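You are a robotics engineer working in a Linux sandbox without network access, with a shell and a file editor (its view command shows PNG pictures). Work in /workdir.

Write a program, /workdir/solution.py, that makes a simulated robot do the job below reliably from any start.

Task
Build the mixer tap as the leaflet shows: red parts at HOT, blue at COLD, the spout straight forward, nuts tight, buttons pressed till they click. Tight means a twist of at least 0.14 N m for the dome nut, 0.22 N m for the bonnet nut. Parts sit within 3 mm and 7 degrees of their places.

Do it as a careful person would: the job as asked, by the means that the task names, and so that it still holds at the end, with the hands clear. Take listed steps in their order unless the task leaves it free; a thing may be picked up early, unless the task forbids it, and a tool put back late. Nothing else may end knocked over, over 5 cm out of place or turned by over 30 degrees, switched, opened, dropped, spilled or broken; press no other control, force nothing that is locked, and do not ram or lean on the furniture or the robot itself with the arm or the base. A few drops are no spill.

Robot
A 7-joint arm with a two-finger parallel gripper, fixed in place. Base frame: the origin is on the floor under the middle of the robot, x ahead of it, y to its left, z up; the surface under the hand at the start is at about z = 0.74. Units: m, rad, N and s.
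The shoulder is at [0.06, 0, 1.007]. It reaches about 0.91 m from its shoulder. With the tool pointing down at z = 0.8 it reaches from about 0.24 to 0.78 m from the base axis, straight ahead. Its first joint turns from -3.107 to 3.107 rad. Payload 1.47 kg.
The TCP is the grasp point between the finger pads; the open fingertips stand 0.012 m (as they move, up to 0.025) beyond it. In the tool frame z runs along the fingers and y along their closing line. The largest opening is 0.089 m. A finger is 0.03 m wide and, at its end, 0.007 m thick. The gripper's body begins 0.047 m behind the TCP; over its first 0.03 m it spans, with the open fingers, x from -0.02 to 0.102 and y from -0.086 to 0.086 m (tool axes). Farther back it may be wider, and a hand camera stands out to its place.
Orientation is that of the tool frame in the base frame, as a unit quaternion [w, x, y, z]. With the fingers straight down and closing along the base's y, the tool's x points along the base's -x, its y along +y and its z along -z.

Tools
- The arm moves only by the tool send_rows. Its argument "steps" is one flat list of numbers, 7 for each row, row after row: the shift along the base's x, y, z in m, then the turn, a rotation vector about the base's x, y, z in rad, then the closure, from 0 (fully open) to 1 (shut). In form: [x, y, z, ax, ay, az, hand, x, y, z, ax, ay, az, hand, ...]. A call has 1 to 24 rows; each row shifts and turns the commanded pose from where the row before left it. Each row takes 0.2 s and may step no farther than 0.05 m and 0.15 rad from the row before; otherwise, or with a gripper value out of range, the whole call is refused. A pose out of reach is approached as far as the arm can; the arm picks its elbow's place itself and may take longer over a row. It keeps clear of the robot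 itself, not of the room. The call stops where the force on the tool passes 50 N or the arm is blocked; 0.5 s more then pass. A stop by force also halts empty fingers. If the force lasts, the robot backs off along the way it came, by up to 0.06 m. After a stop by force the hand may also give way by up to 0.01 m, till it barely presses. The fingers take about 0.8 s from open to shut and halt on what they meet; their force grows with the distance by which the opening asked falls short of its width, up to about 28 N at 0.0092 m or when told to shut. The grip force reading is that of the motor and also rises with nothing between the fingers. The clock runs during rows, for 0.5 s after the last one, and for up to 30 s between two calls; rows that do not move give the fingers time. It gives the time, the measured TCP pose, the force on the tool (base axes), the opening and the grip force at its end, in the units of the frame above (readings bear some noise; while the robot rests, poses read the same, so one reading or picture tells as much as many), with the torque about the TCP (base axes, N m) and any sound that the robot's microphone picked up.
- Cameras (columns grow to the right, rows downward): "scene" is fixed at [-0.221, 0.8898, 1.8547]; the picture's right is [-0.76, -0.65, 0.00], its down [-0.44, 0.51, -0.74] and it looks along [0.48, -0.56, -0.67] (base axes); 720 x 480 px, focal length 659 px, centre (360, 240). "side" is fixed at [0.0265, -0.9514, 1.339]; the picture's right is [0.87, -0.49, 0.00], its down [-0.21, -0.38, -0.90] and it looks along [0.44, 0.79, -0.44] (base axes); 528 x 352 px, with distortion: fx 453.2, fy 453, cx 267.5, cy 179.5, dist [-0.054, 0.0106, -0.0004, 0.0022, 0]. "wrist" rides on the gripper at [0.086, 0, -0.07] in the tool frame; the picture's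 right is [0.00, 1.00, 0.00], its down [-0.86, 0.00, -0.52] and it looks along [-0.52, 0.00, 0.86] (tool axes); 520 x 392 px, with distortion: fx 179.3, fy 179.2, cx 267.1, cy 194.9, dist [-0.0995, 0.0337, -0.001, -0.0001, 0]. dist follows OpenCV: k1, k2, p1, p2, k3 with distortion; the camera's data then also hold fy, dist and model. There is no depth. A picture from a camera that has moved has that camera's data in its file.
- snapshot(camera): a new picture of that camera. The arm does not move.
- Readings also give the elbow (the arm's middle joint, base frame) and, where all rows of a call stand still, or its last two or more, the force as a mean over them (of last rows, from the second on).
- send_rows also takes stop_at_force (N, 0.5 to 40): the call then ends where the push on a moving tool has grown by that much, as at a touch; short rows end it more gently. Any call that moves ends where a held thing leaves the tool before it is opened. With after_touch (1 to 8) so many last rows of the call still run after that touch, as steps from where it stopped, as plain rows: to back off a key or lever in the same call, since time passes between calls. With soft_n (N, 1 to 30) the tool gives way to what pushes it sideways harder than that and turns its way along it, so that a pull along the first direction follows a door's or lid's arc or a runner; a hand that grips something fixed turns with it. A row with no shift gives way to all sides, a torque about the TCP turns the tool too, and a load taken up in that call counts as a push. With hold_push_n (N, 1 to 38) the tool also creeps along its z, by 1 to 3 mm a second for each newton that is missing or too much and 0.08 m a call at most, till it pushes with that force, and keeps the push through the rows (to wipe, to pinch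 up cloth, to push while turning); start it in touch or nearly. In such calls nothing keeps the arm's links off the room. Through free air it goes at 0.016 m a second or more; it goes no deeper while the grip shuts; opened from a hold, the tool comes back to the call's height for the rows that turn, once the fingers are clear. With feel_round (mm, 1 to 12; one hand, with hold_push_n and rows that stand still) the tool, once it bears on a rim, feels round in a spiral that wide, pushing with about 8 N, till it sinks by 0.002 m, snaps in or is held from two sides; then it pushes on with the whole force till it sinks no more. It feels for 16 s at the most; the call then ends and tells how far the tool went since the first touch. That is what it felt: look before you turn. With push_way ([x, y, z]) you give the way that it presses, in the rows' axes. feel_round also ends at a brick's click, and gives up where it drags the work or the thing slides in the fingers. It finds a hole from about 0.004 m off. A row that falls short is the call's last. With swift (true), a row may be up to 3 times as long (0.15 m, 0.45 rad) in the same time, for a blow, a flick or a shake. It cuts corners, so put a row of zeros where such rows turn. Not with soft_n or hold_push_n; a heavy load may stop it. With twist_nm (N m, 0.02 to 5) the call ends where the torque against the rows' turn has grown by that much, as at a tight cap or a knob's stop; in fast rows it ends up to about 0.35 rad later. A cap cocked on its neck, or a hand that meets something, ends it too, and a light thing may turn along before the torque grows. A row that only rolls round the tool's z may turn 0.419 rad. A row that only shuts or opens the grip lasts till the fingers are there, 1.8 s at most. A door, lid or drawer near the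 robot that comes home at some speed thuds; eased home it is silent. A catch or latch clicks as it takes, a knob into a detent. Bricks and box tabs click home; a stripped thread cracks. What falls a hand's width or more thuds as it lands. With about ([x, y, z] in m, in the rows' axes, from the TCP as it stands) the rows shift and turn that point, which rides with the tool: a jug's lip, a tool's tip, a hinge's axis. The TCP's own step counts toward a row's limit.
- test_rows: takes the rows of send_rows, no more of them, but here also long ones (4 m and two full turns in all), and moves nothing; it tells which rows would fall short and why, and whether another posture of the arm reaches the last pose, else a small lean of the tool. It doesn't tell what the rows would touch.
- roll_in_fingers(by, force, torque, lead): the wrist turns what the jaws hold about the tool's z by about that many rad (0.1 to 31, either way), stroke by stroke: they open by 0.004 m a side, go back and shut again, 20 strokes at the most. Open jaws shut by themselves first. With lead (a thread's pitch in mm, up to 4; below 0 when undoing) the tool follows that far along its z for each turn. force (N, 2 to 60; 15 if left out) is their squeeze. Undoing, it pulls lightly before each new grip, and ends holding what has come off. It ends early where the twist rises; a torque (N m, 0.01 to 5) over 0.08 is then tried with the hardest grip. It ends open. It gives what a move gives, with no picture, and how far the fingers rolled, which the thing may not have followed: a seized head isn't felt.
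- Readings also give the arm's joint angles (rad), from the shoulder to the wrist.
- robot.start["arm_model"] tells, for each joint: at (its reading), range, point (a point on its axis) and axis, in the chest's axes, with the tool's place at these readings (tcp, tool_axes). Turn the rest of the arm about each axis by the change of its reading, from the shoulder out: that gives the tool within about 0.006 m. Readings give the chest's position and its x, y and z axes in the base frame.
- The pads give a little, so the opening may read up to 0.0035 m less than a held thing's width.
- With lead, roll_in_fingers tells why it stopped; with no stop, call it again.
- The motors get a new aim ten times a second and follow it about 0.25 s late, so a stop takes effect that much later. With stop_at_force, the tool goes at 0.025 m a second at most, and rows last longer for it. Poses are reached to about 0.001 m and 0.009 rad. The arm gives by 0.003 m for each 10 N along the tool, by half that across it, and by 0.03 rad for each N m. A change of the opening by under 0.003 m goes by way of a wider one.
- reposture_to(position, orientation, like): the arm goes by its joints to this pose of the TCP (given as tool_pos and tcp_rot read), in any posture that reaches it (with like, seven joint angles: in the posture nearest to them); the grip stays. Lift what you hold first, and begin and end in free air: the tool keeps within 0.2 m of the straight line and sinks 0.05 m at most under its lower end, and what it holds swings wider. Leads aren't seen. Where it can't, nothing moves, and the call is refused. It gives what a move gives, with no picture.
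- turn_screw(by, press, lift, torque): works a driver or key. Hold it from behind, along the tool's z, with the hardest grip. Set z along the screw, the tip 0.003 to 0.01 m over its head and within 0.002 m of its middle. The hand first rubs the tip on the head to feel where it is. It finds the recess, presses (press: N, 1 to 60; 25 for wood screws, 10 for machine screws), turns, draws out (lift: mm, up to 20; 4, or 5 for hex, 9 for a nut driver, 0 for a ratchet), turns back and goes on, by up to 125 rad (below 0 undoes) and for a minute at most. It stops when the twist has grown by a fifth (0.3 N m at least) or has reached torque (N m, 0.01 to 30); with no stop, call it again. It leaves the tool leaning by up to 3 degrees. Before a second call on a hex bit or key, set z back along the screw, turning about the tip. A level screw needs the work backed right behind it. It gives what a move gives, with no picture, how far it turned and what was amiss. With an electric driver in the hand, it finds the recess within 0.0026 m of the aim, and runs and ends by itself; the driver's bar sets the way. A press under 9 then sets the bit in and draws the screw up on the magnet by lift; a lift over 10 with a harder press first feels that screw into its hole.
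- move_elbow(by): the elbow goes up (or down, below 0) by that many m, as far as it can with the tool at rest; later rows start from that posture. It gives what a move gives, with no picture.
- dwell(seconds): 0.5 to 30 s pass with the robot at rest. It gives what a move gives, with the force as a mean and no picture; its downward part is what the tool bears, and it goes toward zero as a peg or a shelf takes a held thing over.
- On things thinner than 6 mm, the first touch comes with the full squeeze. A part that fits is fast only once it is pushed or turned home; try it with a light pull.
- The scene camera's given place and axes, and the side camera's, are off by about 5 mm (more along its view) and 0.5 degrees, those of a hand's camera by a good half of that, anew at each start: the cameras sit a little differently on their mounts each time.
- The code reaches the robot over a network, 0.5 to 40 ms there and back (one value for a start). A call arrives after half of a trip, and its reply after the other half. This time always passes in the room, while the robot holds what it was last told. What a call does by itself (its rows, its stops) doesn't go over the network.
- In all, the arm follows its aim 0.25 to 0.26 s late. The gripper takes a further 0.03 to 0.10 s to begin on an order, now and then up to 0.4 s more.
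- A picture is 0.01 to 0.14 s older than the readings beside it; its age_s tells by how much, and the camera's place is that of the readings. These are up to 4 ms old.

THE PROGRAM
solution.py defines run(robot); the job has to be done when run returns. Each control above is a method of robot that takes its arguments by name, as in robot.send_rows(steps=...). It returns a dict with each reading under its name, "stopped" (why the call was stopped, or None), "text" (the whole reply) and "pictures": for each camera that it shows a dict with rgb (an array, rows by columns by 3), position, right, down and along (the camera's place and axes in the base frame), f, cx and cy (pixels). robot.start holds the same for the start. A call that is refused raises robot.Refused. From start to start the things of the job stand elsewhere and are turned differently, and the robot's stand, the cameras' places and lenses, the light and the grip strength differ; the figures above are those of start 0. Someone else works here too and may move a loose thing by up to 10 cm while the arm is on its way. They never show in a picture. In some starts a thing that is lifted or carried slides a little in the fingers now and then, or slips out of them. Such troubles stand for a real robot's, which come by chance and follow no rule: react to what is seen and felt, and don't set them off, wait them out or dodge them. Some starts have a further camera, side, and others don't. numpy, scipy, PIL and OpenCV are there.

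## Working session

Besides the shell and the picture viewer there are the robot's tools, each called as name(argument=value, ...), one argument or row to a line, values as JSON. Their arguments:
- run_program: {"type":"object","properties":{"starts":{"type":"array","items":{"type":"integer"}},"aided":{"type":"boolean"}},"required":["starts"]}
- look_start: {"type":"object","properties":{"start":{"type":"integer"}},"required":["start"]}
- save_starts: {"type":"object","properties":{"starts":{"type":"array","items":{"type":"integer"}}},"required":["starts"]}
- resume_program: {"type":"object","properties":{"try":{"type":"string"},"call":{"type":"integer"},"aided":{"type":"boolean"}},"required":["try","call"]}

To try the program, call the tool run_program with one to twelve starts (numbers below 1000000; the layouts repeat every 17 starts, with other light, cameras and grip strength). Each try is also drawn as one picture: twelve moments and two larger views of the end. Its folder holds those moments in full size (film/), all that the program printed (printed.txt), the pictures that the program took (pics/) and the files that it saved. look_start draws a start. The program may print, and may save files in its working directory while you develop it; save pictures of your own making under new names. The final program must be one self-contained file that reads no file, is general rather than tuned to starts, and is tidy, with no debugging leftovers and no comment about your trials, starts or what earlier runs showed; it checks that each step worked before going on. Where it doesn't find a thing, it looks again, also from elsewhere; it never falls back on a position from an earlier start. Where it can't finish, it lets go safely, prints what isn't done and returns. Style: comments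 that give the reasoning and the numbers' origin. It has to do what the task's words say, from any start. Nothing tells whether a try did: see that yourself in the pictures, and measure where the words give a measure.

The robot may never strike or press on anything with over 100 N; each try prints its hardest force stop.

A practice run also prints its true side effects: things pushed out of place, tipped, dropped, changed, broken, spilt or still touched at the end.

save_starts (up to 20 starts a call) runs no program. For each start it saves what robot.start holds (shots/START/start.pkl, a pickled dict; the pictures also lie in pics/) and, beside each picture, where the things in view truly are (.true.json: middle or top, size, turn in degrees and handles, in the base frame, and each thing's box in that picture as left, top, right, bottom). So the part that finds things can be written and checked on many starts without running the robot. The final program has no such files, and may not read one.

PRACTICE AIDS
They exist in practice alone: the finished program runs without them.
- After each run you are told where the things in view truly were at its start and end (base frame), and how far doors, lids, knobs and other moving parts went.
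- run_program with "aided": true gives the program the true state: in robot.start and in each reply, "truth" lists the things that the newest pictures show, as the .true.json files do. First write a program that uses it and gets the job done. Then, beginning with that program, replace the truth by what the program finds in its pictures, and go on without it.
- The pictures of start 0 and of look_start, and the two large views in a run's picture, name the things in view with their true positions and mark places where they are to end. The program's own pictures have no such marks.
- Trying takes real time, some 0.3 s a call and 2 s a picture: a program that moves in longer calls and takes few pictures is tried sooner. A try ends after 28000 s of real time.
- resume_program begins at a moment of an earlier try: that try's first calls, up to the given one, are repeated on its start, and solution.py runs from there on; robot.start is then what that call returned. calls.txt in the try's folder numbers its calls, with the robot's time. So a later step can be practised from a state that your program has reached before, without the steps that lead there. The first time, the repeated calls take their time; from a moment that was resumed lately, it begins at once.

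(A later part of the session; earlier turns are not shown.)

run_program(
  starts=[14,18,20,22,23,28],
  aided=true,
)

```text
start 14: the program ran to its end; ended at 637 s after 348 calls; force stops 0; side effects: none; picture: runs/025_start14/film.png
truly, at the start (base frame, m): bearing ring middle [0.499, 0.188, 0.745], turned 54.0 degrees; swing spout middle [0.618, -0.235, 0.763], turned 79.0 degrees; valve cartridge middle [0.337, 0.213, 0.777], turned -122.0 degrees; bell cover middle [0.46, 0.376, 0.755], turned -124.0 degrees; three-wing handle middle [0.696, 0.213, 0.75], turned 118.0 degrees; valve cartridge middle [0.671, 0.337, 0.777], turned 30.0 degrees; bell cover middle [0.71, 0.047, 0.755], turned -119.0 degrees; three-wing handle middle [0.472, -0.12, 0.75], turned -75.0 degrees; dome nut middle [0.361, 0.144, 0.75], turned -45.0 degrees; bonnet nut middle [0.479, 0.292, 0.753], turned -62.0 degrees; index button middle [0.576, 0.325, 0.746], turned -38.0 degrees; bonnet nut middle [0.479, -0.049, 0.753], turned -138.0 degrees; index button middle [0.44, 0.509, 0.746], turned -92.0 degrees
truly, at the end (base frame, m): bearing ring middle [0.6, 0.13, 0.821], turned -28.0 degrees; swing spout middle [0.529, 0.131, 0.835], turned 89.0 degrees; valve cartridge middle [0.337, 0.213, 0.777], turned -122.0 degrees; bell cover middle [0.46, 0.376, 0.755], turned -124.0 degrees; three-wing handle middle [0.696, 0.213, 0.75], turned 118.0 degrees; valve cartridge middle [0.671, 0.337, 0.777], turned 30.0 degrees; bell cover middle [0.71, 0.047, 0.755], turned -119.0 degrees; three-wing handle middle [0.472, -0.12, 0.75], turned -75.0 degrees; dome nut middle [0.6, 0.13, 0.871], turned 60.0 degrees; bonnet nut middle [0.479, 0.292, 0.753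], turned -62.0 degrees; index button middle [0.576, 0.325, 0.746], turned -38.0 degrees; bonnet nut middle [0.479, -0.049, 0.753], turned -138.0 degrees; index button middle [0.44, 0.509, 0.746], turned -92.0 degrees; tap leaflet middle [0.865, 0.095, 0.873], turned -92.0 degrees; cartridge block middle [0.645, 0.44, 0.751], turned -90.0 degrees
Trouble: the fingers did not find the bearing ring
Trouble: dropped on purpose
Trouble: the spout is not where it should be
Trouble: the spout is not where it should be
Trouble: the spout is not where it should be
Trouble: the spout is not where it should be
Trouble: the spout is not where it should be
Trouble: the spout is not where it should be
Trouble: the spout is not where it should be
Trouble: the spout is not where it should be
Stopped: the spout is not where it should be. Not done: red cartridge, blue cartridge, bonnet nut, bonnet nut, bell cover, bell cover, handle, handle, red button, blue button.

start 18: the program did not end by itself; ended at 332 s after 194 calls; force stops 0; side effects: none; picture: runs/025_start18/film.png
truly, at the start (base frame, m): bearing ring middle [0.614, 0.327, 0.745], turned 22.0 degrees; swing spout middle [0.858, 0.248, 0.763], turned -72.0 degrees; valve cartridge middle [0.31, 0.523, 0.777], turned 36.0 degrees; bell cover middle [0.172, 0.349, 0.755], turned 83.0 degrees; three-wing handle middle [0.375, 0.312, 0.75], turned 129.0 degrees; valve cartridge middle [0.296, 0.345, 0.777], turned 120.0 degrees; bell cover middle [0.557, 0.145, 0.755], turned 6.0 degrees; three-wing handle middle [0.564, 0.447, 0.75], turned -176.0 degrees; dome nut middle [0.493, 0.189, 0.75], turned 113.0 degrees; bonnet nut middle [0.256, 0.383, 0.753], turned -52.0 degrees; index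 button middle [0.149, 0.447, 0.746], turned 158.0 degrees; bonnet nut middle [0.435, 0.209, 0.753], turned 136.0 degrees; index button middle [0.338, 0.709, 0.746], turned -106.0 degrees
truly, at the end (base frame, m): bearing ring middle [0.473, 0.375, 0.821], turned -53.0 degrees; swing spout middle [0.482, 0.305, 0.792], turned 167.0 degrees; valve cartridge middle [0.31, 0.523, 0.777], turned 36.0 degrees; bell cover middle [0.172, 0.349, 0.755], turned 83.0 degrees; three-wing handle middle [0.286, 0.287, 0.75], turned 78.0 degrees; valve cartridge middle [0.296, 0.345, 0.777], turned 120.0 degrees; bell cover middle [0.557, 0.145, 0.755], turned 6.0 degrees; three-wing handle middle [0.564, 0.447, 0.75], turned -176.0 degrees; dome nut middle [0.493, 0.189, 0.75], turned 113.0 degrees; bonnet nut middle [0.256, 0.383, 0.753], turned -52.0 degrees; index button middle [0.149, 0.447, 0.746], turned 158.0 degrees; bonnet nut middle [0.435, 0.209, 0.753], turned 136.0 degrees; index button middle [0.338, 0.709, 0.746], turned -106.0 degrees; cartridge block middle [0.286, 0.626, 0.751], turned -45.0 degrees; tap leaflet middle [0.66, 0.585, 0.873], turned -44.0 degrees
Trouble: the spout is not in its place
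Trouble: no spout was found

start 20: the program did not end by itself; ended at 255 s after 146 calls; force stops 0; side effects: none; picture: runs/025_start20/film.png
truly, at the start (base frame, m): bearing ring middle [0.37, -0.19, 0.745], turned 114.0 degrees; swing spout middle [0.517, -0.325, 0.763], turned 64.0 degrees; valve cartridge middle [0.805, 0.368, 0.777], turned -59.0 degrees; bell cover middle [0.496, 0.289, 0.755], turned 178.0 degrees; three-wing handle middle [0.431, -0.029, 0.75], turned -100.0 degrees; valve cartridge middle [0.354, 0.256, 0.777], turned 94.0 degrees; bell cover middle [0.679, -0.225, 0.755], turned -53.0 degrees; three-wing handle middle [0.66, -0.037, 0.75], turned 110.0 degrees; dome nut middle [0.315, 0.082, 0.75], turned 31.0 degrees; bonnet nut middle [0.415, 0.313, 0.753], turned -105.0 degrees; index button middle [0.472, 0.364, 0.746], turned -162.0 degrees; bonnet nut middle [0.489, -0.122, 0.753], turned -125.0 degrees; index button middle [0.489, 0.46, 0.746], turned -133.0 degrees
truly, at the end (base frame, m): bearing ring middle [0.512, -0.033, 0.785], turned -173.0 degrees; swing spout middle [0.517, -0.325, 0.763], turned 64.0 degrees; valve cartridge middle [0.805, 0.368, 0.777], turned -59.0 degrees; bell cover middle [0.496, 0.289, 0.755], turned 178.0 degrees; three-wing handle middle [0.431, -0.029, 0.75], turned -100.0 degrees; valve cartridge middle [0.354, 0.256, 0.777], turned 94.0 degrees; bell cover middle [0.679, -0.225, 0.755], turned -53.0 degrees; three-wing handle middle [0.66, -0.037, 0.75], turned 110.0 degrees; dome nut middle [0.315, 0.082, 0.75], turned 31.0 degrees; bonnet nut middle [0.415, 0.313, 0.753], turned -105.0 degrees; index button middle [0.472, 0.364, 0.746], turned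 -162.0 degrees; bonnet nut middle [0.489, -0.122, 0.753], turned -125.0 degrees; index button middle [0.489, 0.46, 0.746], turned -133.0 degrees; cartridge block middle [0.595, 0.39, 0.751], turned -90.0 degrees; tap leaflet middle [0.819, 0.105, 0.873], turned -87.0 degrees
Trouble: dropped on purpose
Trouble: no bearing ring was found

start 22: the program ran to its end; ended at 851 s after 482 calls; force stops 0; side effects: none; picture: runs/025_start22/film.png
truly, at the start (base frame, m): bearing ring middle [0.314, 0.348, 0.745], turned 114.0 degrees; swing spout middle [0.512, 0.097, 0.763], turned -33.0 degrees; valve cartridge middle [0.304, 0.726, 0.777], turned -60.0 degrees; bell cover middle [0.276, 0.277, 0.755], turned -164.0 degrees; three-wing handle middle [0.343, 0.163, 0.75], turned -1.0 degrees; valve cartridge middle [0.159, 0.516, 0.777], turned -137.0 degrees; bell cover middle [0.588, 0.26, 0.755], turned -75.0 degrees; three-wing handle middle [0.782, 0.179, 0.75], turned -106.0 degrees; dome nut middle [0.397, 0.287, 0.75], turned 157.0 degrees; bonnet nut middle [0.258, 0.454, 0.753], turned 143.0 degrees; index button middle [0.244, 0.585, 0.746], turned -129.0 degrees; bonnet nut middle [0.481, 0.199, 0.753], turned -86.0 degrees; index button middle [0.155, 0.695, 0.746], turned 139.0 degrees; cartridge block middle [0.251, 0.661, 0.751], turned -45.0 degrees
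truly, at the end (base frame, m): bearing ring middle [0.439, 0.41, 0.821], turned 157.0 degrees; swing spout middle [0.387, 0.362, 0.835], turned 133.0 degrees; valve cartridge middle [0.304, 0.726, 0.777], turned -60.0 degrees; bell cover middle [0.276, 0.277, 0.755], turned -164.0 degrees; three-wing handle middle [0.343, 0.163, 0.75], turned -1.0 degrees; valve cartridge middle [0.159, 0.516, 0.777], turned -137.0 degrees; bell cover middle [0.588, 0.26, 0.755], turned -75.0 degrees; three-wing handle middle [0.782, 0.179, 0.75], turned -106.0 degrees; dome nut middle [0.438, 0.41, 0.871], turned 58.0 degrees; bonnet nut middle [0.258, 0.454, 0.753], turned 143.0 degrees; index button middle [0.244, 0.585, 0.746], turned -129.0 degrees; bonnet nut middle [0.478, 0.195, 0.753], turned -91.0 degrees; index button middle [0.155, 0.695, 0.746], turned 139.0 degrees; tap leaflet middle [0.614, 0.603, 0.873], turned -39.0 degrees; cartridge block middle [0.251, 0.661, 0.751], turned -45.0 degrees
Trouble: dropped on purpose
Trouble: the spout would not go on
Trouble: the spout is not where it should be
Trouble: the spout is not where it should be
Trouble: the spout is not where it should be
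Trouble: the spout is not where it should be
Trouble: the spout is not where it should be
Trouble: the spout is not where it should be
Trouble: the spout is not where it should be
Trouble: the spout is not where it should be
Stopped: the spout is not where it should be. Not done: red cartridge, blue cartridge, bonnet nut, bonnet nut, bell cover, bell cover, handle, handle, red button, blue button.

start 23: the program ran to its end; ended at 901 s after 456 calls; force stops 0; side effects: mixer dome on the floor; picture: runs/025_start23/film.png
truly, at the start (base frame, m): bearing ring middle [0.405, -0.241, 0.745], turned 116.0 degrees; swing spout middle [0.192, -0.634, 0.763], turned -122.0 degrees; valve cartridge middle [0.618, -0.39, 0.777], turned 167.0 degrees; bell cover middle [0.545, -0.12, 0.755], turned -49.0 degrees; three-wing handle middle [0.499, -0.5, 0.75], turned 121.0 degrees; valve cartridge middle [0.677, 0.036, 0.777], turned 56.0 degrees; bell cover middle [0.575, -0.433, 0.755], turned -43.0 degrees; three-wing handle middle [0.444, -0.712, 0.75], turned -88.0 degrees; dome nut middle [0.299, -0.224, 0.75], turned 138.0 degrees; bonnet nut middle [0.512, -0.218, 0.753], turned -144.0 degrees; index button middle [0.741, -0.268, 0.746], turned -137.0 degrees; bonnet nut middle [0.298, -0.466, 0.753], turned -46.0 degrees; index button middle [0.854, -0.194, 0.746], turned -76.0 degrees
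truly, at the end (base frame, m): bearing ring middle [0.481, -0.368, 0.821], turned -169.0 degrees; swing spout middle [0.431, -0.317, 0.847], turned -135.0 degrees; valve cartridge middle [0.618, -0.39, 0.777], turned 167.0 degrees; bell cover middle [0.545, -0.12, 0.755], turned -49.0 degrees; three-wing handle middle [0.499, -0.5, 0.75], turned 121.0 degrees; valve cartridge middle [0.677, 0.036, 0.777], turned 56.0 degrees; bell cover middle [0.575, -0.433, 0.755], turned -43.0 degrees; three-wing handle middle [0.444, -0.712, 0.75], turned -88.0 degrees; dome nut middle [-0.095, -0.291, 0.01], turned -91.0 degrees; bonnet nut middle [0.512, -0.218, 0.753], turned -144.0 degrees; index button middle [0.741, -0.268, 0.746], turned -137.0 degrees; bonnet nut middle [0.298, -0.466, 0.753], turned -46.0 degrees; index button middle [0.854, -0.194, 0.746], turned -76.0 degrees; cartridge block middle [0.732, -0.18, 0.751], turned -135.0 degrees; tap leaflet middle [0.674, -0.546, 0.873], turned -132.0 degrees
Trouble: the dome nut is not in its place
Trouble: no dome nut was found
Trouble: no dome nut was found
Trouble: no dome nut was found
Trouble: no dome nut was found
Trouble: no dome nut was found
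Trouble: no dome nut was found
Trouble: no dome nut was found
Stopped: no dome nut was found. Not done: dome nut, red cartridge, blue cartridge, bonnet nut, bonnet nut, bell cover, bell cover, handle, handle, red button, blue button.

start 28: the program ran to its end; ended at 1086 s after 599 calls; force stops 0; side effects: none; picture: runs/025_start28/film.png
truly, at the start (base frame, m): bearing ring middle [0.641, 0.178, 0.745], turned -140.0 degrees; swing spout middle [0.706, -0.022, 0.763], turned 128.0 degrees; valve cartridge middle [0.583, 0.399, 0.777], turned 155.0 degrees; bell cover middle [0.216, 0.503, 0.755], turned -116.0 degrees; three-wing handle middle [0.662, 0.26, 0.75], turned -144.0 degrees; valve cartridge middle [0.172, 0.56, 0.777], turned -102.0 degrees; bell cover middle [0.576, 0.122, 0.755], turned -167.0 degrees; three-wing handle middle [0.759, 0.137, 0.75], turned 110.0 degrees; dome nut middle [0.493, 0.163, 0.75], turned -119.0 degrees; bonnet nut middle [0.375, 0.271, 0.753], turned 12.0 degrees; index button middle [0.327, 0.49, 0.746], turned -153.0 degrees; bonnet nut middle [0.434, 0.228, 0.753], turned 74.0 degrees; index button middle [0.431, 0.712, 0.746], turned -120.0 degrees
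truly, at the end (base frame, m): bearing ring middle [0.474, 0.374, 0.821], turned 173.0 degrees; swing spout middle [0.424, 0.324, 0.848], turned -45.0 degrees; valve cartridge middle [0.42, 0.428, 0.845], turned -159.0 degrees; bell cover middle [0.42, 0.429, 0.839], turned -102.0 degrees; three-wing handle middle [0.532, 0.317, 0.864], turned -45.0 degrees; valve cartridge middle [0.528, 0.321, 0.845], turned -147.0 degrees; bell cover middle [0.529, 0.321, 0.839], turned -172.0 degrees; three-wing handle middle [0.415, 0.427, 0.864], turned -166.0 degrees; dome nut middle [0.474, 0.375, 0.871], turned 118.0 degrees; bonnet nut middle [0.528, 0.321, 0.837], turned 44.0 degrees; index button middle [0.42, 0.428, 0.881], turned 124.0 degrees; bonnet nut middle [0.42, 0.429, 0.837], turned -57.0 degrees; index button middle [0.528, 0.321, 0.881], turned 113.0 degrees; tap leaflet middle [0.617, 0.559, 0.873], turned -46.0 degrees; cartridge block middle [0.286, 0.626, 0.751], turned -45.0 degrees
Trouble: a part slipped out of the fingers
Trouble: the fingers did not find the bearing ring
Trouble: dropped on purpose
Trouble: dropped on purpose
Trouble: a part slipped out of the fingers
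Trouble: a part slipped out of the fingers
Trouble: dropped on purpose
Trouble: dropped on purpose
The tap is built.
```

```bash
cd /workdir/runs; for s in 18 20; do echo "#### $s"; tail -12 025_start$s/dbg.txt | cut -c1-260; tail -2 025_start$s/calls.txt; ls 025_start$s; done; free -m
```

```text
#### 18
[104] survey 12 strays [array([-0.11 , -0.078])] []
[122] leaflet 0.92518485 0.45471349353049906 [0.1857 0.0159 0.74  ] 0.5364174410586977
[122] survey 12 strays [array([-0.11, -0.08])] []
[140] leaflet 0.92163986 0.46184738955823296 [0.1866 0.0148 0.74  ] 0.4042261192960219
[140] survey 12 strays [array([-0.11 , -0.078])] []
[140] == fit spout 0
[140] TROUBLE no spout was found 
[158] leaflet 0.92124647 0.5214723926380368 [0.1865 0.015  0.74  ] 0.5469583871584685
[158] survey 12 strays [array([-0.108, -0.078])] []
[176] leaflet 0.92244446 0.489945155393053 [0.1862 0.0143 0.74  ] 0.5436664041054671
[176] survey 12 strays [array([-0.11, -0.08])] []
[194] leaflet 0.92314637 0.5192563081009296 [0.1866 0.0144 0.74  ] 0.39303936872689615
193 330.7 s send_rows
194 331.5 s snapshot
calls.txt
dbg.txt
film
film.png
pics
printed.txt
solution.py
#### 20
[56] leaflet 0.93095315 0.5274725274725275 [0.1737 0.0183 0.74  ] 3.0883284300801273
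[56] survey 13 strays [] []
[74] leaflet 0.93464035 0.49575551782682514 [0.1724 0.0181 0.74  ] 2.5868528906732307
[74] survey 13 strays [] []
[92] leaflet 0.9295723 0.5525672371638142 [0.1739 0.0178 0.74  ] 3.056061472683287
[92] survey 13 strays [] []
[92] == fit bearing ring 0
[92] TROUBLE no bearing ring was found heard: thud
[110] leaflet 0.93021744 0.4945054945054945 [0.1734 0.0184 0.74  ] 3.102682421490197
[110] survey 13 strays [] []
[128] leaflet 0.93454456 0.4838709677419355 [0.1726 0.018  0.74  ] 2.6811179004083896
[128] survey 13 strays [] []
145 255.2 s send_rows
146 255.2 s snapshot
calls.txt
dbg.txt
film
film.png
pics
printed.txt
solution.py
               total        used        free      shared  buff/cache   available
Mem:            3984         226        3848          13          69        3758
Swap:              0           0           0
```

```bash
cd /workdir/runs; for s in 14 22; do echo "#### $s"; sed -n '/== fit spout/,/== fit dome/p' 025_start$s/dbg.txt | grep -vE "leaflet|elbow|  ->" | cut -c1-200 | tail -32; grep -m2 straighten 025_start$s/dbg.txt; done
```

```text
#### 14
[71] == fit spout 0
[71] == move spout [-0.054 -0.352  0.74 ] [0. 0. 1.]
[73] close spout  share 0.38 [-2.  2.  0.]
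[73]    fit 0.63 [-1.5  0.3  0. ] [0. 0. 1.] TRUE [-1.2  1.7  0.5] tilt 0
[78] grip spout 0.0158 22.6 [ 0.  -0.3 -0.6]
[80] put spout above 0.5 [-0.06 -0.35  0.74] [0. 0. 1.]
[84] close spout  share 0.56 [2. 0. 0.]
[84]    fit 0.70 [ 0.7 -1.3  0. ] [0. 0. 1.] TRUE [ 1.1 -1.4  0.5] tilt 0
[89] grip spout 0.0154 23.0 [ 0.1 -0.2 -1.2]
[91]   NOTE ['follow', 'follow', 'send'] ['heard: thud']
[92] DROPPED spout [-0.002 -0.174  0.928]
[92] TROUBLE dropped on purpose heard: thud
[110] survey 13 strays [array([-0.062, -0.092])] [('spout', array([-0.048, -0.212,  0.74 ]), array([0., 0., 1.]), 'TRUE [-4.7  0.6 -6.5] tilt 176')]
[110] == fit spout 0
[112] close spout  share 0.34 [0.7 0.2 0. ]
[112]    fit 0.80 [0.7 0.1 0. ] [0. 0. 1.] TRUE [-1.2  0.1  6.5] tilt 176
[117] grip spout 0.0158 22.1 [-0.  -0.5  0.5]
[119] in hand spout [-2.2 -0.   0.1] 0.51 TRUE [-0.7  0.1  6.6] tilt 176
[122] lower spout (0, 0) 5 above rest -4.0 err [ 0.7 -0.2] [0.1, -1.5, 0.5] 
[124] released 
[124] == fit dome nut 0
[184] straighten 0.0133 [-0.6, 0.2, 0.0]
[207] straighten 0.0132 [0.0, -0.5, -0.2]
#### 22
[122] == fit spout 0
[124] close spout  share 0.40 [-2.4 -5.1  0. ]
[124]    fit 0.57 [-4.8 -4.1  0. ] [0. 0. 1.] TRUE [-2.7 -5.6  6.5] tilt 176
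[129] grip spout 0.016 27.8 [ 0.2 -0.2  1.4]
[131] in hand spout [0.6 0.  1.8] 0.40 TRUE [-2.5  0.1  6.7] tilt 175
[134] lower spout (0, 0) 5 above rest 44.6 err [0.3 0.9] [-0.1, 0.3, -0.7] 
[137] lower spout (0, 0) 5 above rest 44.7 err [0.5 1.1] [-0.4, -0.5, 0.1] 
[140] lower spout (1.2, 0) 5 above rest 44.3 err [-0.7 -0.4] [-0.8, -1.5, -0.3] 
[143] lower spout (-1.2, 0) 5 above rest 43.7 err [ 1.  -0.6] [-0.6, -0.1, -0.3] 
[146] lower spout (0, 1) 5 above rest 44.1 err [0.6 0.1] [-0.1, -0.8, 0.2] 
[149] lower spout (0, -1) 5 above rest 43.6 err [-0.3  0.2] [0.4, 0.0, -0.7] 
[152] lower spout (2.4, 0) 5 above rest 44.3 err [0.6 1.1] [-0.5, -1.1, -2.0] 
[155] lower spout (-2.4, 0) 5 above rest 41.1 err [-0.5 -1.1] [0.5, 0.1, -1.6] 
[158] lower spout (1.5, 1.2) 5 above rest 43.1 err [ 0.7 -0.3] [0.5, 0.7, -1.2] 
[161] lower spout (-1.5, -1.2) 5 above rest 41.2 err [-0.2 -0.5] [-0.4, 0.1, -0.4] 
[164] lower spout (1.5, -1.2) 5 above rest 42.9 err [0.7 0.8] [0.1, -0.1, -1.6] 
[167] lower spout (-1.5, 1.2) 5 above rest 39.5 err [ 0.8 -2.2] [-0.8, 0.3, -1.4] 
[170] lower spout (3.6, 0) 5 above rest 41.5 err [-0.2 -0.4] [0.2, 0.7, -1.4] 
[173] lower spout (-3.6, 0) 5 above rest 37.0 err [-0.3 -0.9] [0.6, 0.5, -1.4] 
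[174] TROUBLE the spout would not go on 
[177] put spout above 18.1 [-0.13  -0.105  0.74 ] [0. 0. 1.]
[197] survey 12 strays [array([-0.126,  0.018]), array([-0.144, -0.084]), array([-0.132, -0.008])] [('dome nut', array([-0.128, -0.046,  0.74 ]), array([0., 0., 1.]), 'TRUE [13.  10.1 -0.5] tilt 0')]
[215] survey 12 strays [array([-0.126,  0.018]), array([-0.144, -0.082])] [('dome nut', array([-0.128, -0.046,  0.74 ]), array([0., 0., 1.]), 'TRUE [13.  10.1 -0.5] tilt 0')]
[233] survey 13 strays [array([-0.142, -0.084])] [('spout', array([-0.122,  0.034,  0.74 ]), array([0., 0., 1.]), 'TRUE [-4.3  2.7 -6.5] tilt 176')]
[233] == fit spout 0
[235] close spout  share 0.37 [-3.6  4.   0. ]
[235]    fit 0.71 [-3.6  4.   0. ] [0. 0. 1.] TRUE [-0.7 -2.9  6.5] tilt 176
[240] grip spout 0.0156 27.5 [-0.6 -1.1 -1.2]
[242] in hand spout [-0.6 -0.  -0.8] 0.58 TRUE [-1.2  0.3  6.6] tilt 175
[245] lower spout (0, 0) 5 above rest -5.0 err [0.6 0.8] [0.2, -0.3, -2.7] 
[247] released 
[247] == fit dome nut 0
[318] straighten 0.0131 [-0.1, 0.2, -0.1]
[341] straighten 0.0128 [0.3, 0.9, 0.0]
```

```bash
cd /workdir/w; wc -l src/*.py; cat mk.sh; cat sm.sh; cat src/a_base.py
```

```text
  273 src/a_base.py
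  216 src/b_view.py
  412 src/c_parts.py
  325 src/d_see.py
  568 src/e_job.py
 1794 total
#!/bin/bash
cd /workdir/w
case $1 in
 drop) (cat src/*.py dev_tail.py; echo "SEED = ${2:-0}"; cat drop_tail.py) > ../solution.py;;
 dev) cat src/*.py dev_tail.py > ../solution.py;;
 final) cat src/*.py | grep -v '#D$' > ../solution.py;;
esac
python3 -m py_compile ../solution.py && wc -l ../solution.py
#!/bin/bash
cd /workdir/runs
for d in $1_*; do echo "## $d: $(tail -1 $d/printed.txt | cut -c1-150) $(grep END $d/dbg.txt | cut -c1-22)"; grep -E "${2:-DROPPED|TROUBLE|Traceback|Error|== move.*\[[^]]*0\.[0-9]? *\]$|== move.*-1\. *\]$}" $d/dbg.txt | sed -E 's/ +/ /g; s/heard: //g' | cut -c1-${3:-110}; done
"""Builds the mixer tap in the leaflet's order.

The hand's camera does all fine looking. It is first calibrated on the tap body, whose shape is
known. Then the table is surveyed, and each part is looked at again just before it is taken.
Lengths are in m, angles in rad, forces in N, all in the base frame unless a comment says otherwise.
"""
from contextlib import suppress
from dataclasses import dataclass, replace
from functools import cached_property, lru_cache
from itertools import product

import cv2
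import numpy as np
from scipy.optimize import least_squares, linear_sum_assignment
from scipy.spatial.transform import Rotation as Rot

TABLE = 0.74
UP = np.array([0.0, 0.0, 1.0])


class Trouble(Exception):
    """A step did not work out; the text says what was seen or felt."""


class Slip(Trouble):
    """What was held has left the fingers."""


# ---------------------------------------------------------------------------------------------
# Geometry
# ---------------------------------------------------------------------------------------------

def wrap(angle):
    return (angle + np.pi) % (2 * np.pi) - np.pi


def heading(angle):
    """Level unit vector(s) at that angle from x."""
    return np.stack([np.cos(angle), np.sin(angle), np.zeros(np.shape(angle))], -1)


def about_z(angle):
    return Rot.from_rotvec(angle * UP)


def at_height(point, z):
    return np.array([point[0], point[1], z])


def level_gap(a, b):
    return float(np.hypot(a[0] - b[0], a[1] - b[1]))


def circle(centre, radius, count):
    """Points on a level circle, and the outward direction at each."""
    outward = heading(np.arange(count) * 2 * np.pi / count)
    return np.asarray(centre) + radius * outward, outward


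# ---------------------------------------------------------------------------------------------
# The arm
# ---------------------------------------------------------------------------------------------

SHOULDER = np.array([0.06, 0.0, 1.007])
UPPER_ARM, FOREARM = 0.2977, 0.3512
ARM_LENGTH = UPPER_ARM + FOREARM - 0.004   # the last few mm would take a jerk of the elbow
FULL_OPENING = 0.0885
FINGERS_DOWN = Rot.from_matrix(np.diag([1.0, -1.0, -1.0]))
# Joint 7 reads about azimuth minus face and ends at +-3.05; the rest is left for the elbow's swing.
ROLL_LIMIT = 2.7


def azimuth(point):
    return np.arctan2(point[1] - SHOULDER[1], point[0] - SHOULDER[0])


def tool_frame(face, lean=0.0, towards=None):
    """Fingers down with the camera on the side `face`, then swung by `lean` towards `towards`."""
    towards = face if towards is None else towards
    return Rot.from_rotvec(lean * heading(towards - np.pi / 2)) * about_z(face) * FINGERS_DOWN


def face_of(frame):
    _, _, z, w = (frame * FINGERS_DOWN.inv()).as_quat()
    return wrap(2 * np.arctan2(z, w))


def tip_length(opening):
    """How far the fingertips stand beyond the TCP: they move on an arc (measured on the table)."""
    return np.interp(opening, [0, 0.018, 0.036, 0.0525, 0.0708, FULL_OPENING],
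                     [0.0244, 0.0253, 0.0245, 0.0225, 0.0185, 0.0123])


def posture(point, frame):
    """How the arm stands for that pose of the tool if its elbow is up.

    Returns the way from the shoulder to the wrist's centre, the sines of the wrist's bend towards
    the robot and sideways, and joint 7. The lengths are those of the arm model.
    """
    x, y, along = frame.as_matrix().T
    outward = heading(azimuth(point))
    dip, inwards = 0.0, 1.0
    for _ in range(3):   # the wrist's centre lies beside the tool's axis, on the forearm's side
        forearm = np.cos(dip) * outward - np.sin(dip) * UP if inwards > 0.1 else outward
        aside = forearm - along * (forearm @ along)
        aside /= np.linalg.norm(aside)
        way = point - 0.247 * along - 0.076 * aside - SHOULDER
        span, outward = np.linalg.norm(way), heading(np.arctan2(way[1], way[0]))
        at_wrist = np.arccos(min((span ** 2 + FOREARM ** 2 - UPPER_ARM ** 2) / (2 * span * FOREARM), 1))
        dip = at_wrist + 0.2225 - np.arcsin(way[2] / span)
        inwards = -along @ (np.sin(dip) * outward + np.cos(dip) * UP)
    return way, (inwards, along @ np.cross(UP, outward)), np.arctan2(-aside @ y, aside @ x)


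def reachable(point, frame):
    """Not too far, not so near that the arm is in its own way, and within joint 7's range. The wrist
    may get straight only in the plane of the arm; else it flips over and its joints run out."""
    way, (inwards, sideways), joint_7 = posture(point, frame)
    return (np.linalg.norm(way) <= ARM_LENGTH and way @ heading(azimuth(point)) > 0.13
            and inwards > (0.15 if abs(sideways) > 0.08 else -0.35) and abs(joint_7) < ROLL_LIMIT)


def roll_of(point, frame, joint_7):
    """Azimuth minus face, counted on as joint 7 does."""
    return joint_7 + wrap(azimuth(point) - face_of(frame) - joint_7)


def lean_of(point, frame):
    """The swing from fingers down, as a rotation vector in the axes of the arm's plane."""
    swing = frame * tool_frame(face_of(frame)).inv()
    return about_z(-azimuth(point)).apply(swing.as_rotvec())


class Arm:
    """Sends rows and keeps track of the commanded pose, from which the next rows count."""

    def __init__(self, robot):
        self.robot = robot
        self.reading = robot.start
        self.aim, self.aim_frame = self.position, self.frame
        self.closure = 0.0
        self.heard = ""

    @property
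    def position(self):
        return np.array(self.reading["tool_pos"], float)

    @property
    def frame(self):
        w, x, y, z = self.reading["tcp_rot"]
        return Rot.from_quat([x, y, z, w])

    @property
    def opening(self):
        return self.reading["opening"]

    @property
    def roll(self):
        return roll_of(self.aim, self.aim_frame, self.reading["joint angles"][6])

    def send(self, rows, **options):
        """Runs rows of (shift, turn); returns why they were stopped, or None."""
        rows = np.array(rows, float)
        for first in range(0, len(rows), 24):
            batch = rows[first:first + 24]
            steps = np.column_stack([batch, np.full(len(batch), self.closure)])
            self.reading = self.robot.send_rows(steps=steps.ravel().tolist(), **options)
            text, stopped = self.reading["text"], self.reading["stopped"]
            self.heard += " ".join(line for line in text.split("\n") if line.startswith("heard"))
            shift = batch[:, :3].sum(0)
            if "row's line" in text and shift.any():
                way = shift / np.linalg.norm(shift)
                self.aim = self.aim + way * (way @ (self.position - self.aim))
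            elif stopped or "measured one" in text or "out of reach" in text:
                self.aim, self.aim_frame = self.position, self.frame
                if "left the tool" in (stopped or ""):
                    raise Slip("a part slipped out of the fingers")
                return stopped or "out of reach"
            else:
                self.aim = self.aim + shift
                for row in batch:
                    self.aim_frame = Rot.from_rotvec(row[3:]) * self.aim_frame
            if stopped:
                return stopped
        return None

    def shift(self, by, step=0.048, **options):
        """A straight move with the tool's direction kept."""
        count = max(1, int(np.ceil(np.linalg.norm(by) / step)))
        return self.send([[*(np.asarray(by) / count), 0, 0, 0]] * count, **options)

    def feel(self, by, force=5, **options):
        """A slow move that ends at a touch; returns whether it did.

        Short rows are reached to half a mm, three times as exactly as long ones. So the reading then
        also puts right the record of the commanded pose, which each stop upsets a little.
        """
        stopped = self.shift(by, 0.005, stop_at_force=force, **options)
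        if stopped and "force" not in stopped:
            raise Trouble(f"a slow move was stopped: {stopped}")
        if not stopped:
            error = self.position - self.aim
            self.aim = self.aim + error * (1.0 if np.linalg.norm(error) > 0.002 else 0.6)
            self.aim_frame = self.frame
        return bool(stopped)

    def path(self, point, frame, height=None):
        """Poses from the commanded one to this: directly, or up to `height`, across and down.

        They run round the robot, not past it, and roll the way that keeps joint 7 off its ends.
        """
        face, start = face_of(self.aim_frame), self.aim
        swing = azimuth(point) - azimuth(start)
        turn = swing - (roll_of(point, frame, posture(point, frame)[2]) - self.roll)
        leans = lean_of(start, self.aim_frame), lean_of(point, frame)
        radii = level_gap(start, SHOULDER), level_gap(point, SHOULDER)
        levels = (start[2], point[2]) if height is None else (height, height)

        def pose(t):
            outward, radius = heading(azimuth(start) + t * swing), np.interp(t, (0, 1), radii)
            place = at_height(SHOULDER + radius * outward, np.interp(t, (0, 1), levels))
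            lean = about_z(azimuth(place)).apply((1 - t) * leans[0] + t * leans[1])
            turned = Rot.from_rotvec(lean) * tool_frame(face + t * turn)
            while np.linalg.norm(posture(place, turned)[0]) > ARM_LENGTH:
                place = place - 0.003 * outward   # the higher it goes, the less far it reaches
            return place, turned

        length = np.linalg.norm([radii[1] - radii[0], swing * max(radii), levels[1] - levels[0]])
        rate = max((pose(t)[1] * pose(t + 0.1)[1].inv()).magnitude() / 0.1 for t in (0, 0.9))
        across = [pose(t) for t in np.linspace(0, 1, int(max(length / 0.047, rate / 0.14)) + 2)]

        def leg(a, b, held):
            return [(p, held) for p in np.linspace(a, b, int(np.linalg.norm(b - a) / 0.045) + 2)]

        # A corner is in the list twice; the pause keeps the lagging arm from cutting it.
        up = leg(start, across[0][0], self.aim_frame) if height is not None else [(start, self.aim_frame)]
        down = leg(across[-1][0], point, frame) if height is not None else [(point, frame)]
        return up, across, down

    def follow(self, legs):
        poses = [pose for leg in legs for pose in leg]
        rows = []
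        for (p, a), (q, b) in zip(poses, poses[1:]):
            turn = b * a.inv()
            count = int(max(np.linalg.norm(q - p) / 0.0495, turn.magnitude() / 0.149)) + 1
            rows += [np.concatenate([q - p, turn.as_rotvec()]) / count] * count
        moving = np.abs(rows).max(1) > 1e-6
        stopped = self.send([row for i, row in enumerate(rows)
                             if moving[i] or (i and moving[i - 1] and moving[i:].any())] or rows[:1])
        if stopped:
            raise Trouble(f"a free move was stopped: {stopped}")

    def take_over(self, reading):
        """After a control that moves the arm in its own way."""
        self.reading = reading
        self.aim, self.aim_frame = self.position, self.frame

    def repose(self, point, frame):
        """Goes there by the joints, to the plain posture: joints 3 and 5 then read nil."""
        self.take_over(self.robot.reposture_to(
            position=list(point), orientation=list(np.roll(frame.as_quat(), 1)),
            like=[azimuth(point), 0, 0, 1.7, 0, 1.7, posture(point, frame)[2]]))

    def set_opening(self, opening):
        """Takes effect with the next rows."""
        self.closure = float(np.clip(1 - opening / FULL_OPENING, 0, 1))

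    def grip(self, opening):
        """Moves only the fingers; 0 shuts them with their full force."""
        self.set_opening(opening)
        self.send(np.zeros((1, 6)))
```

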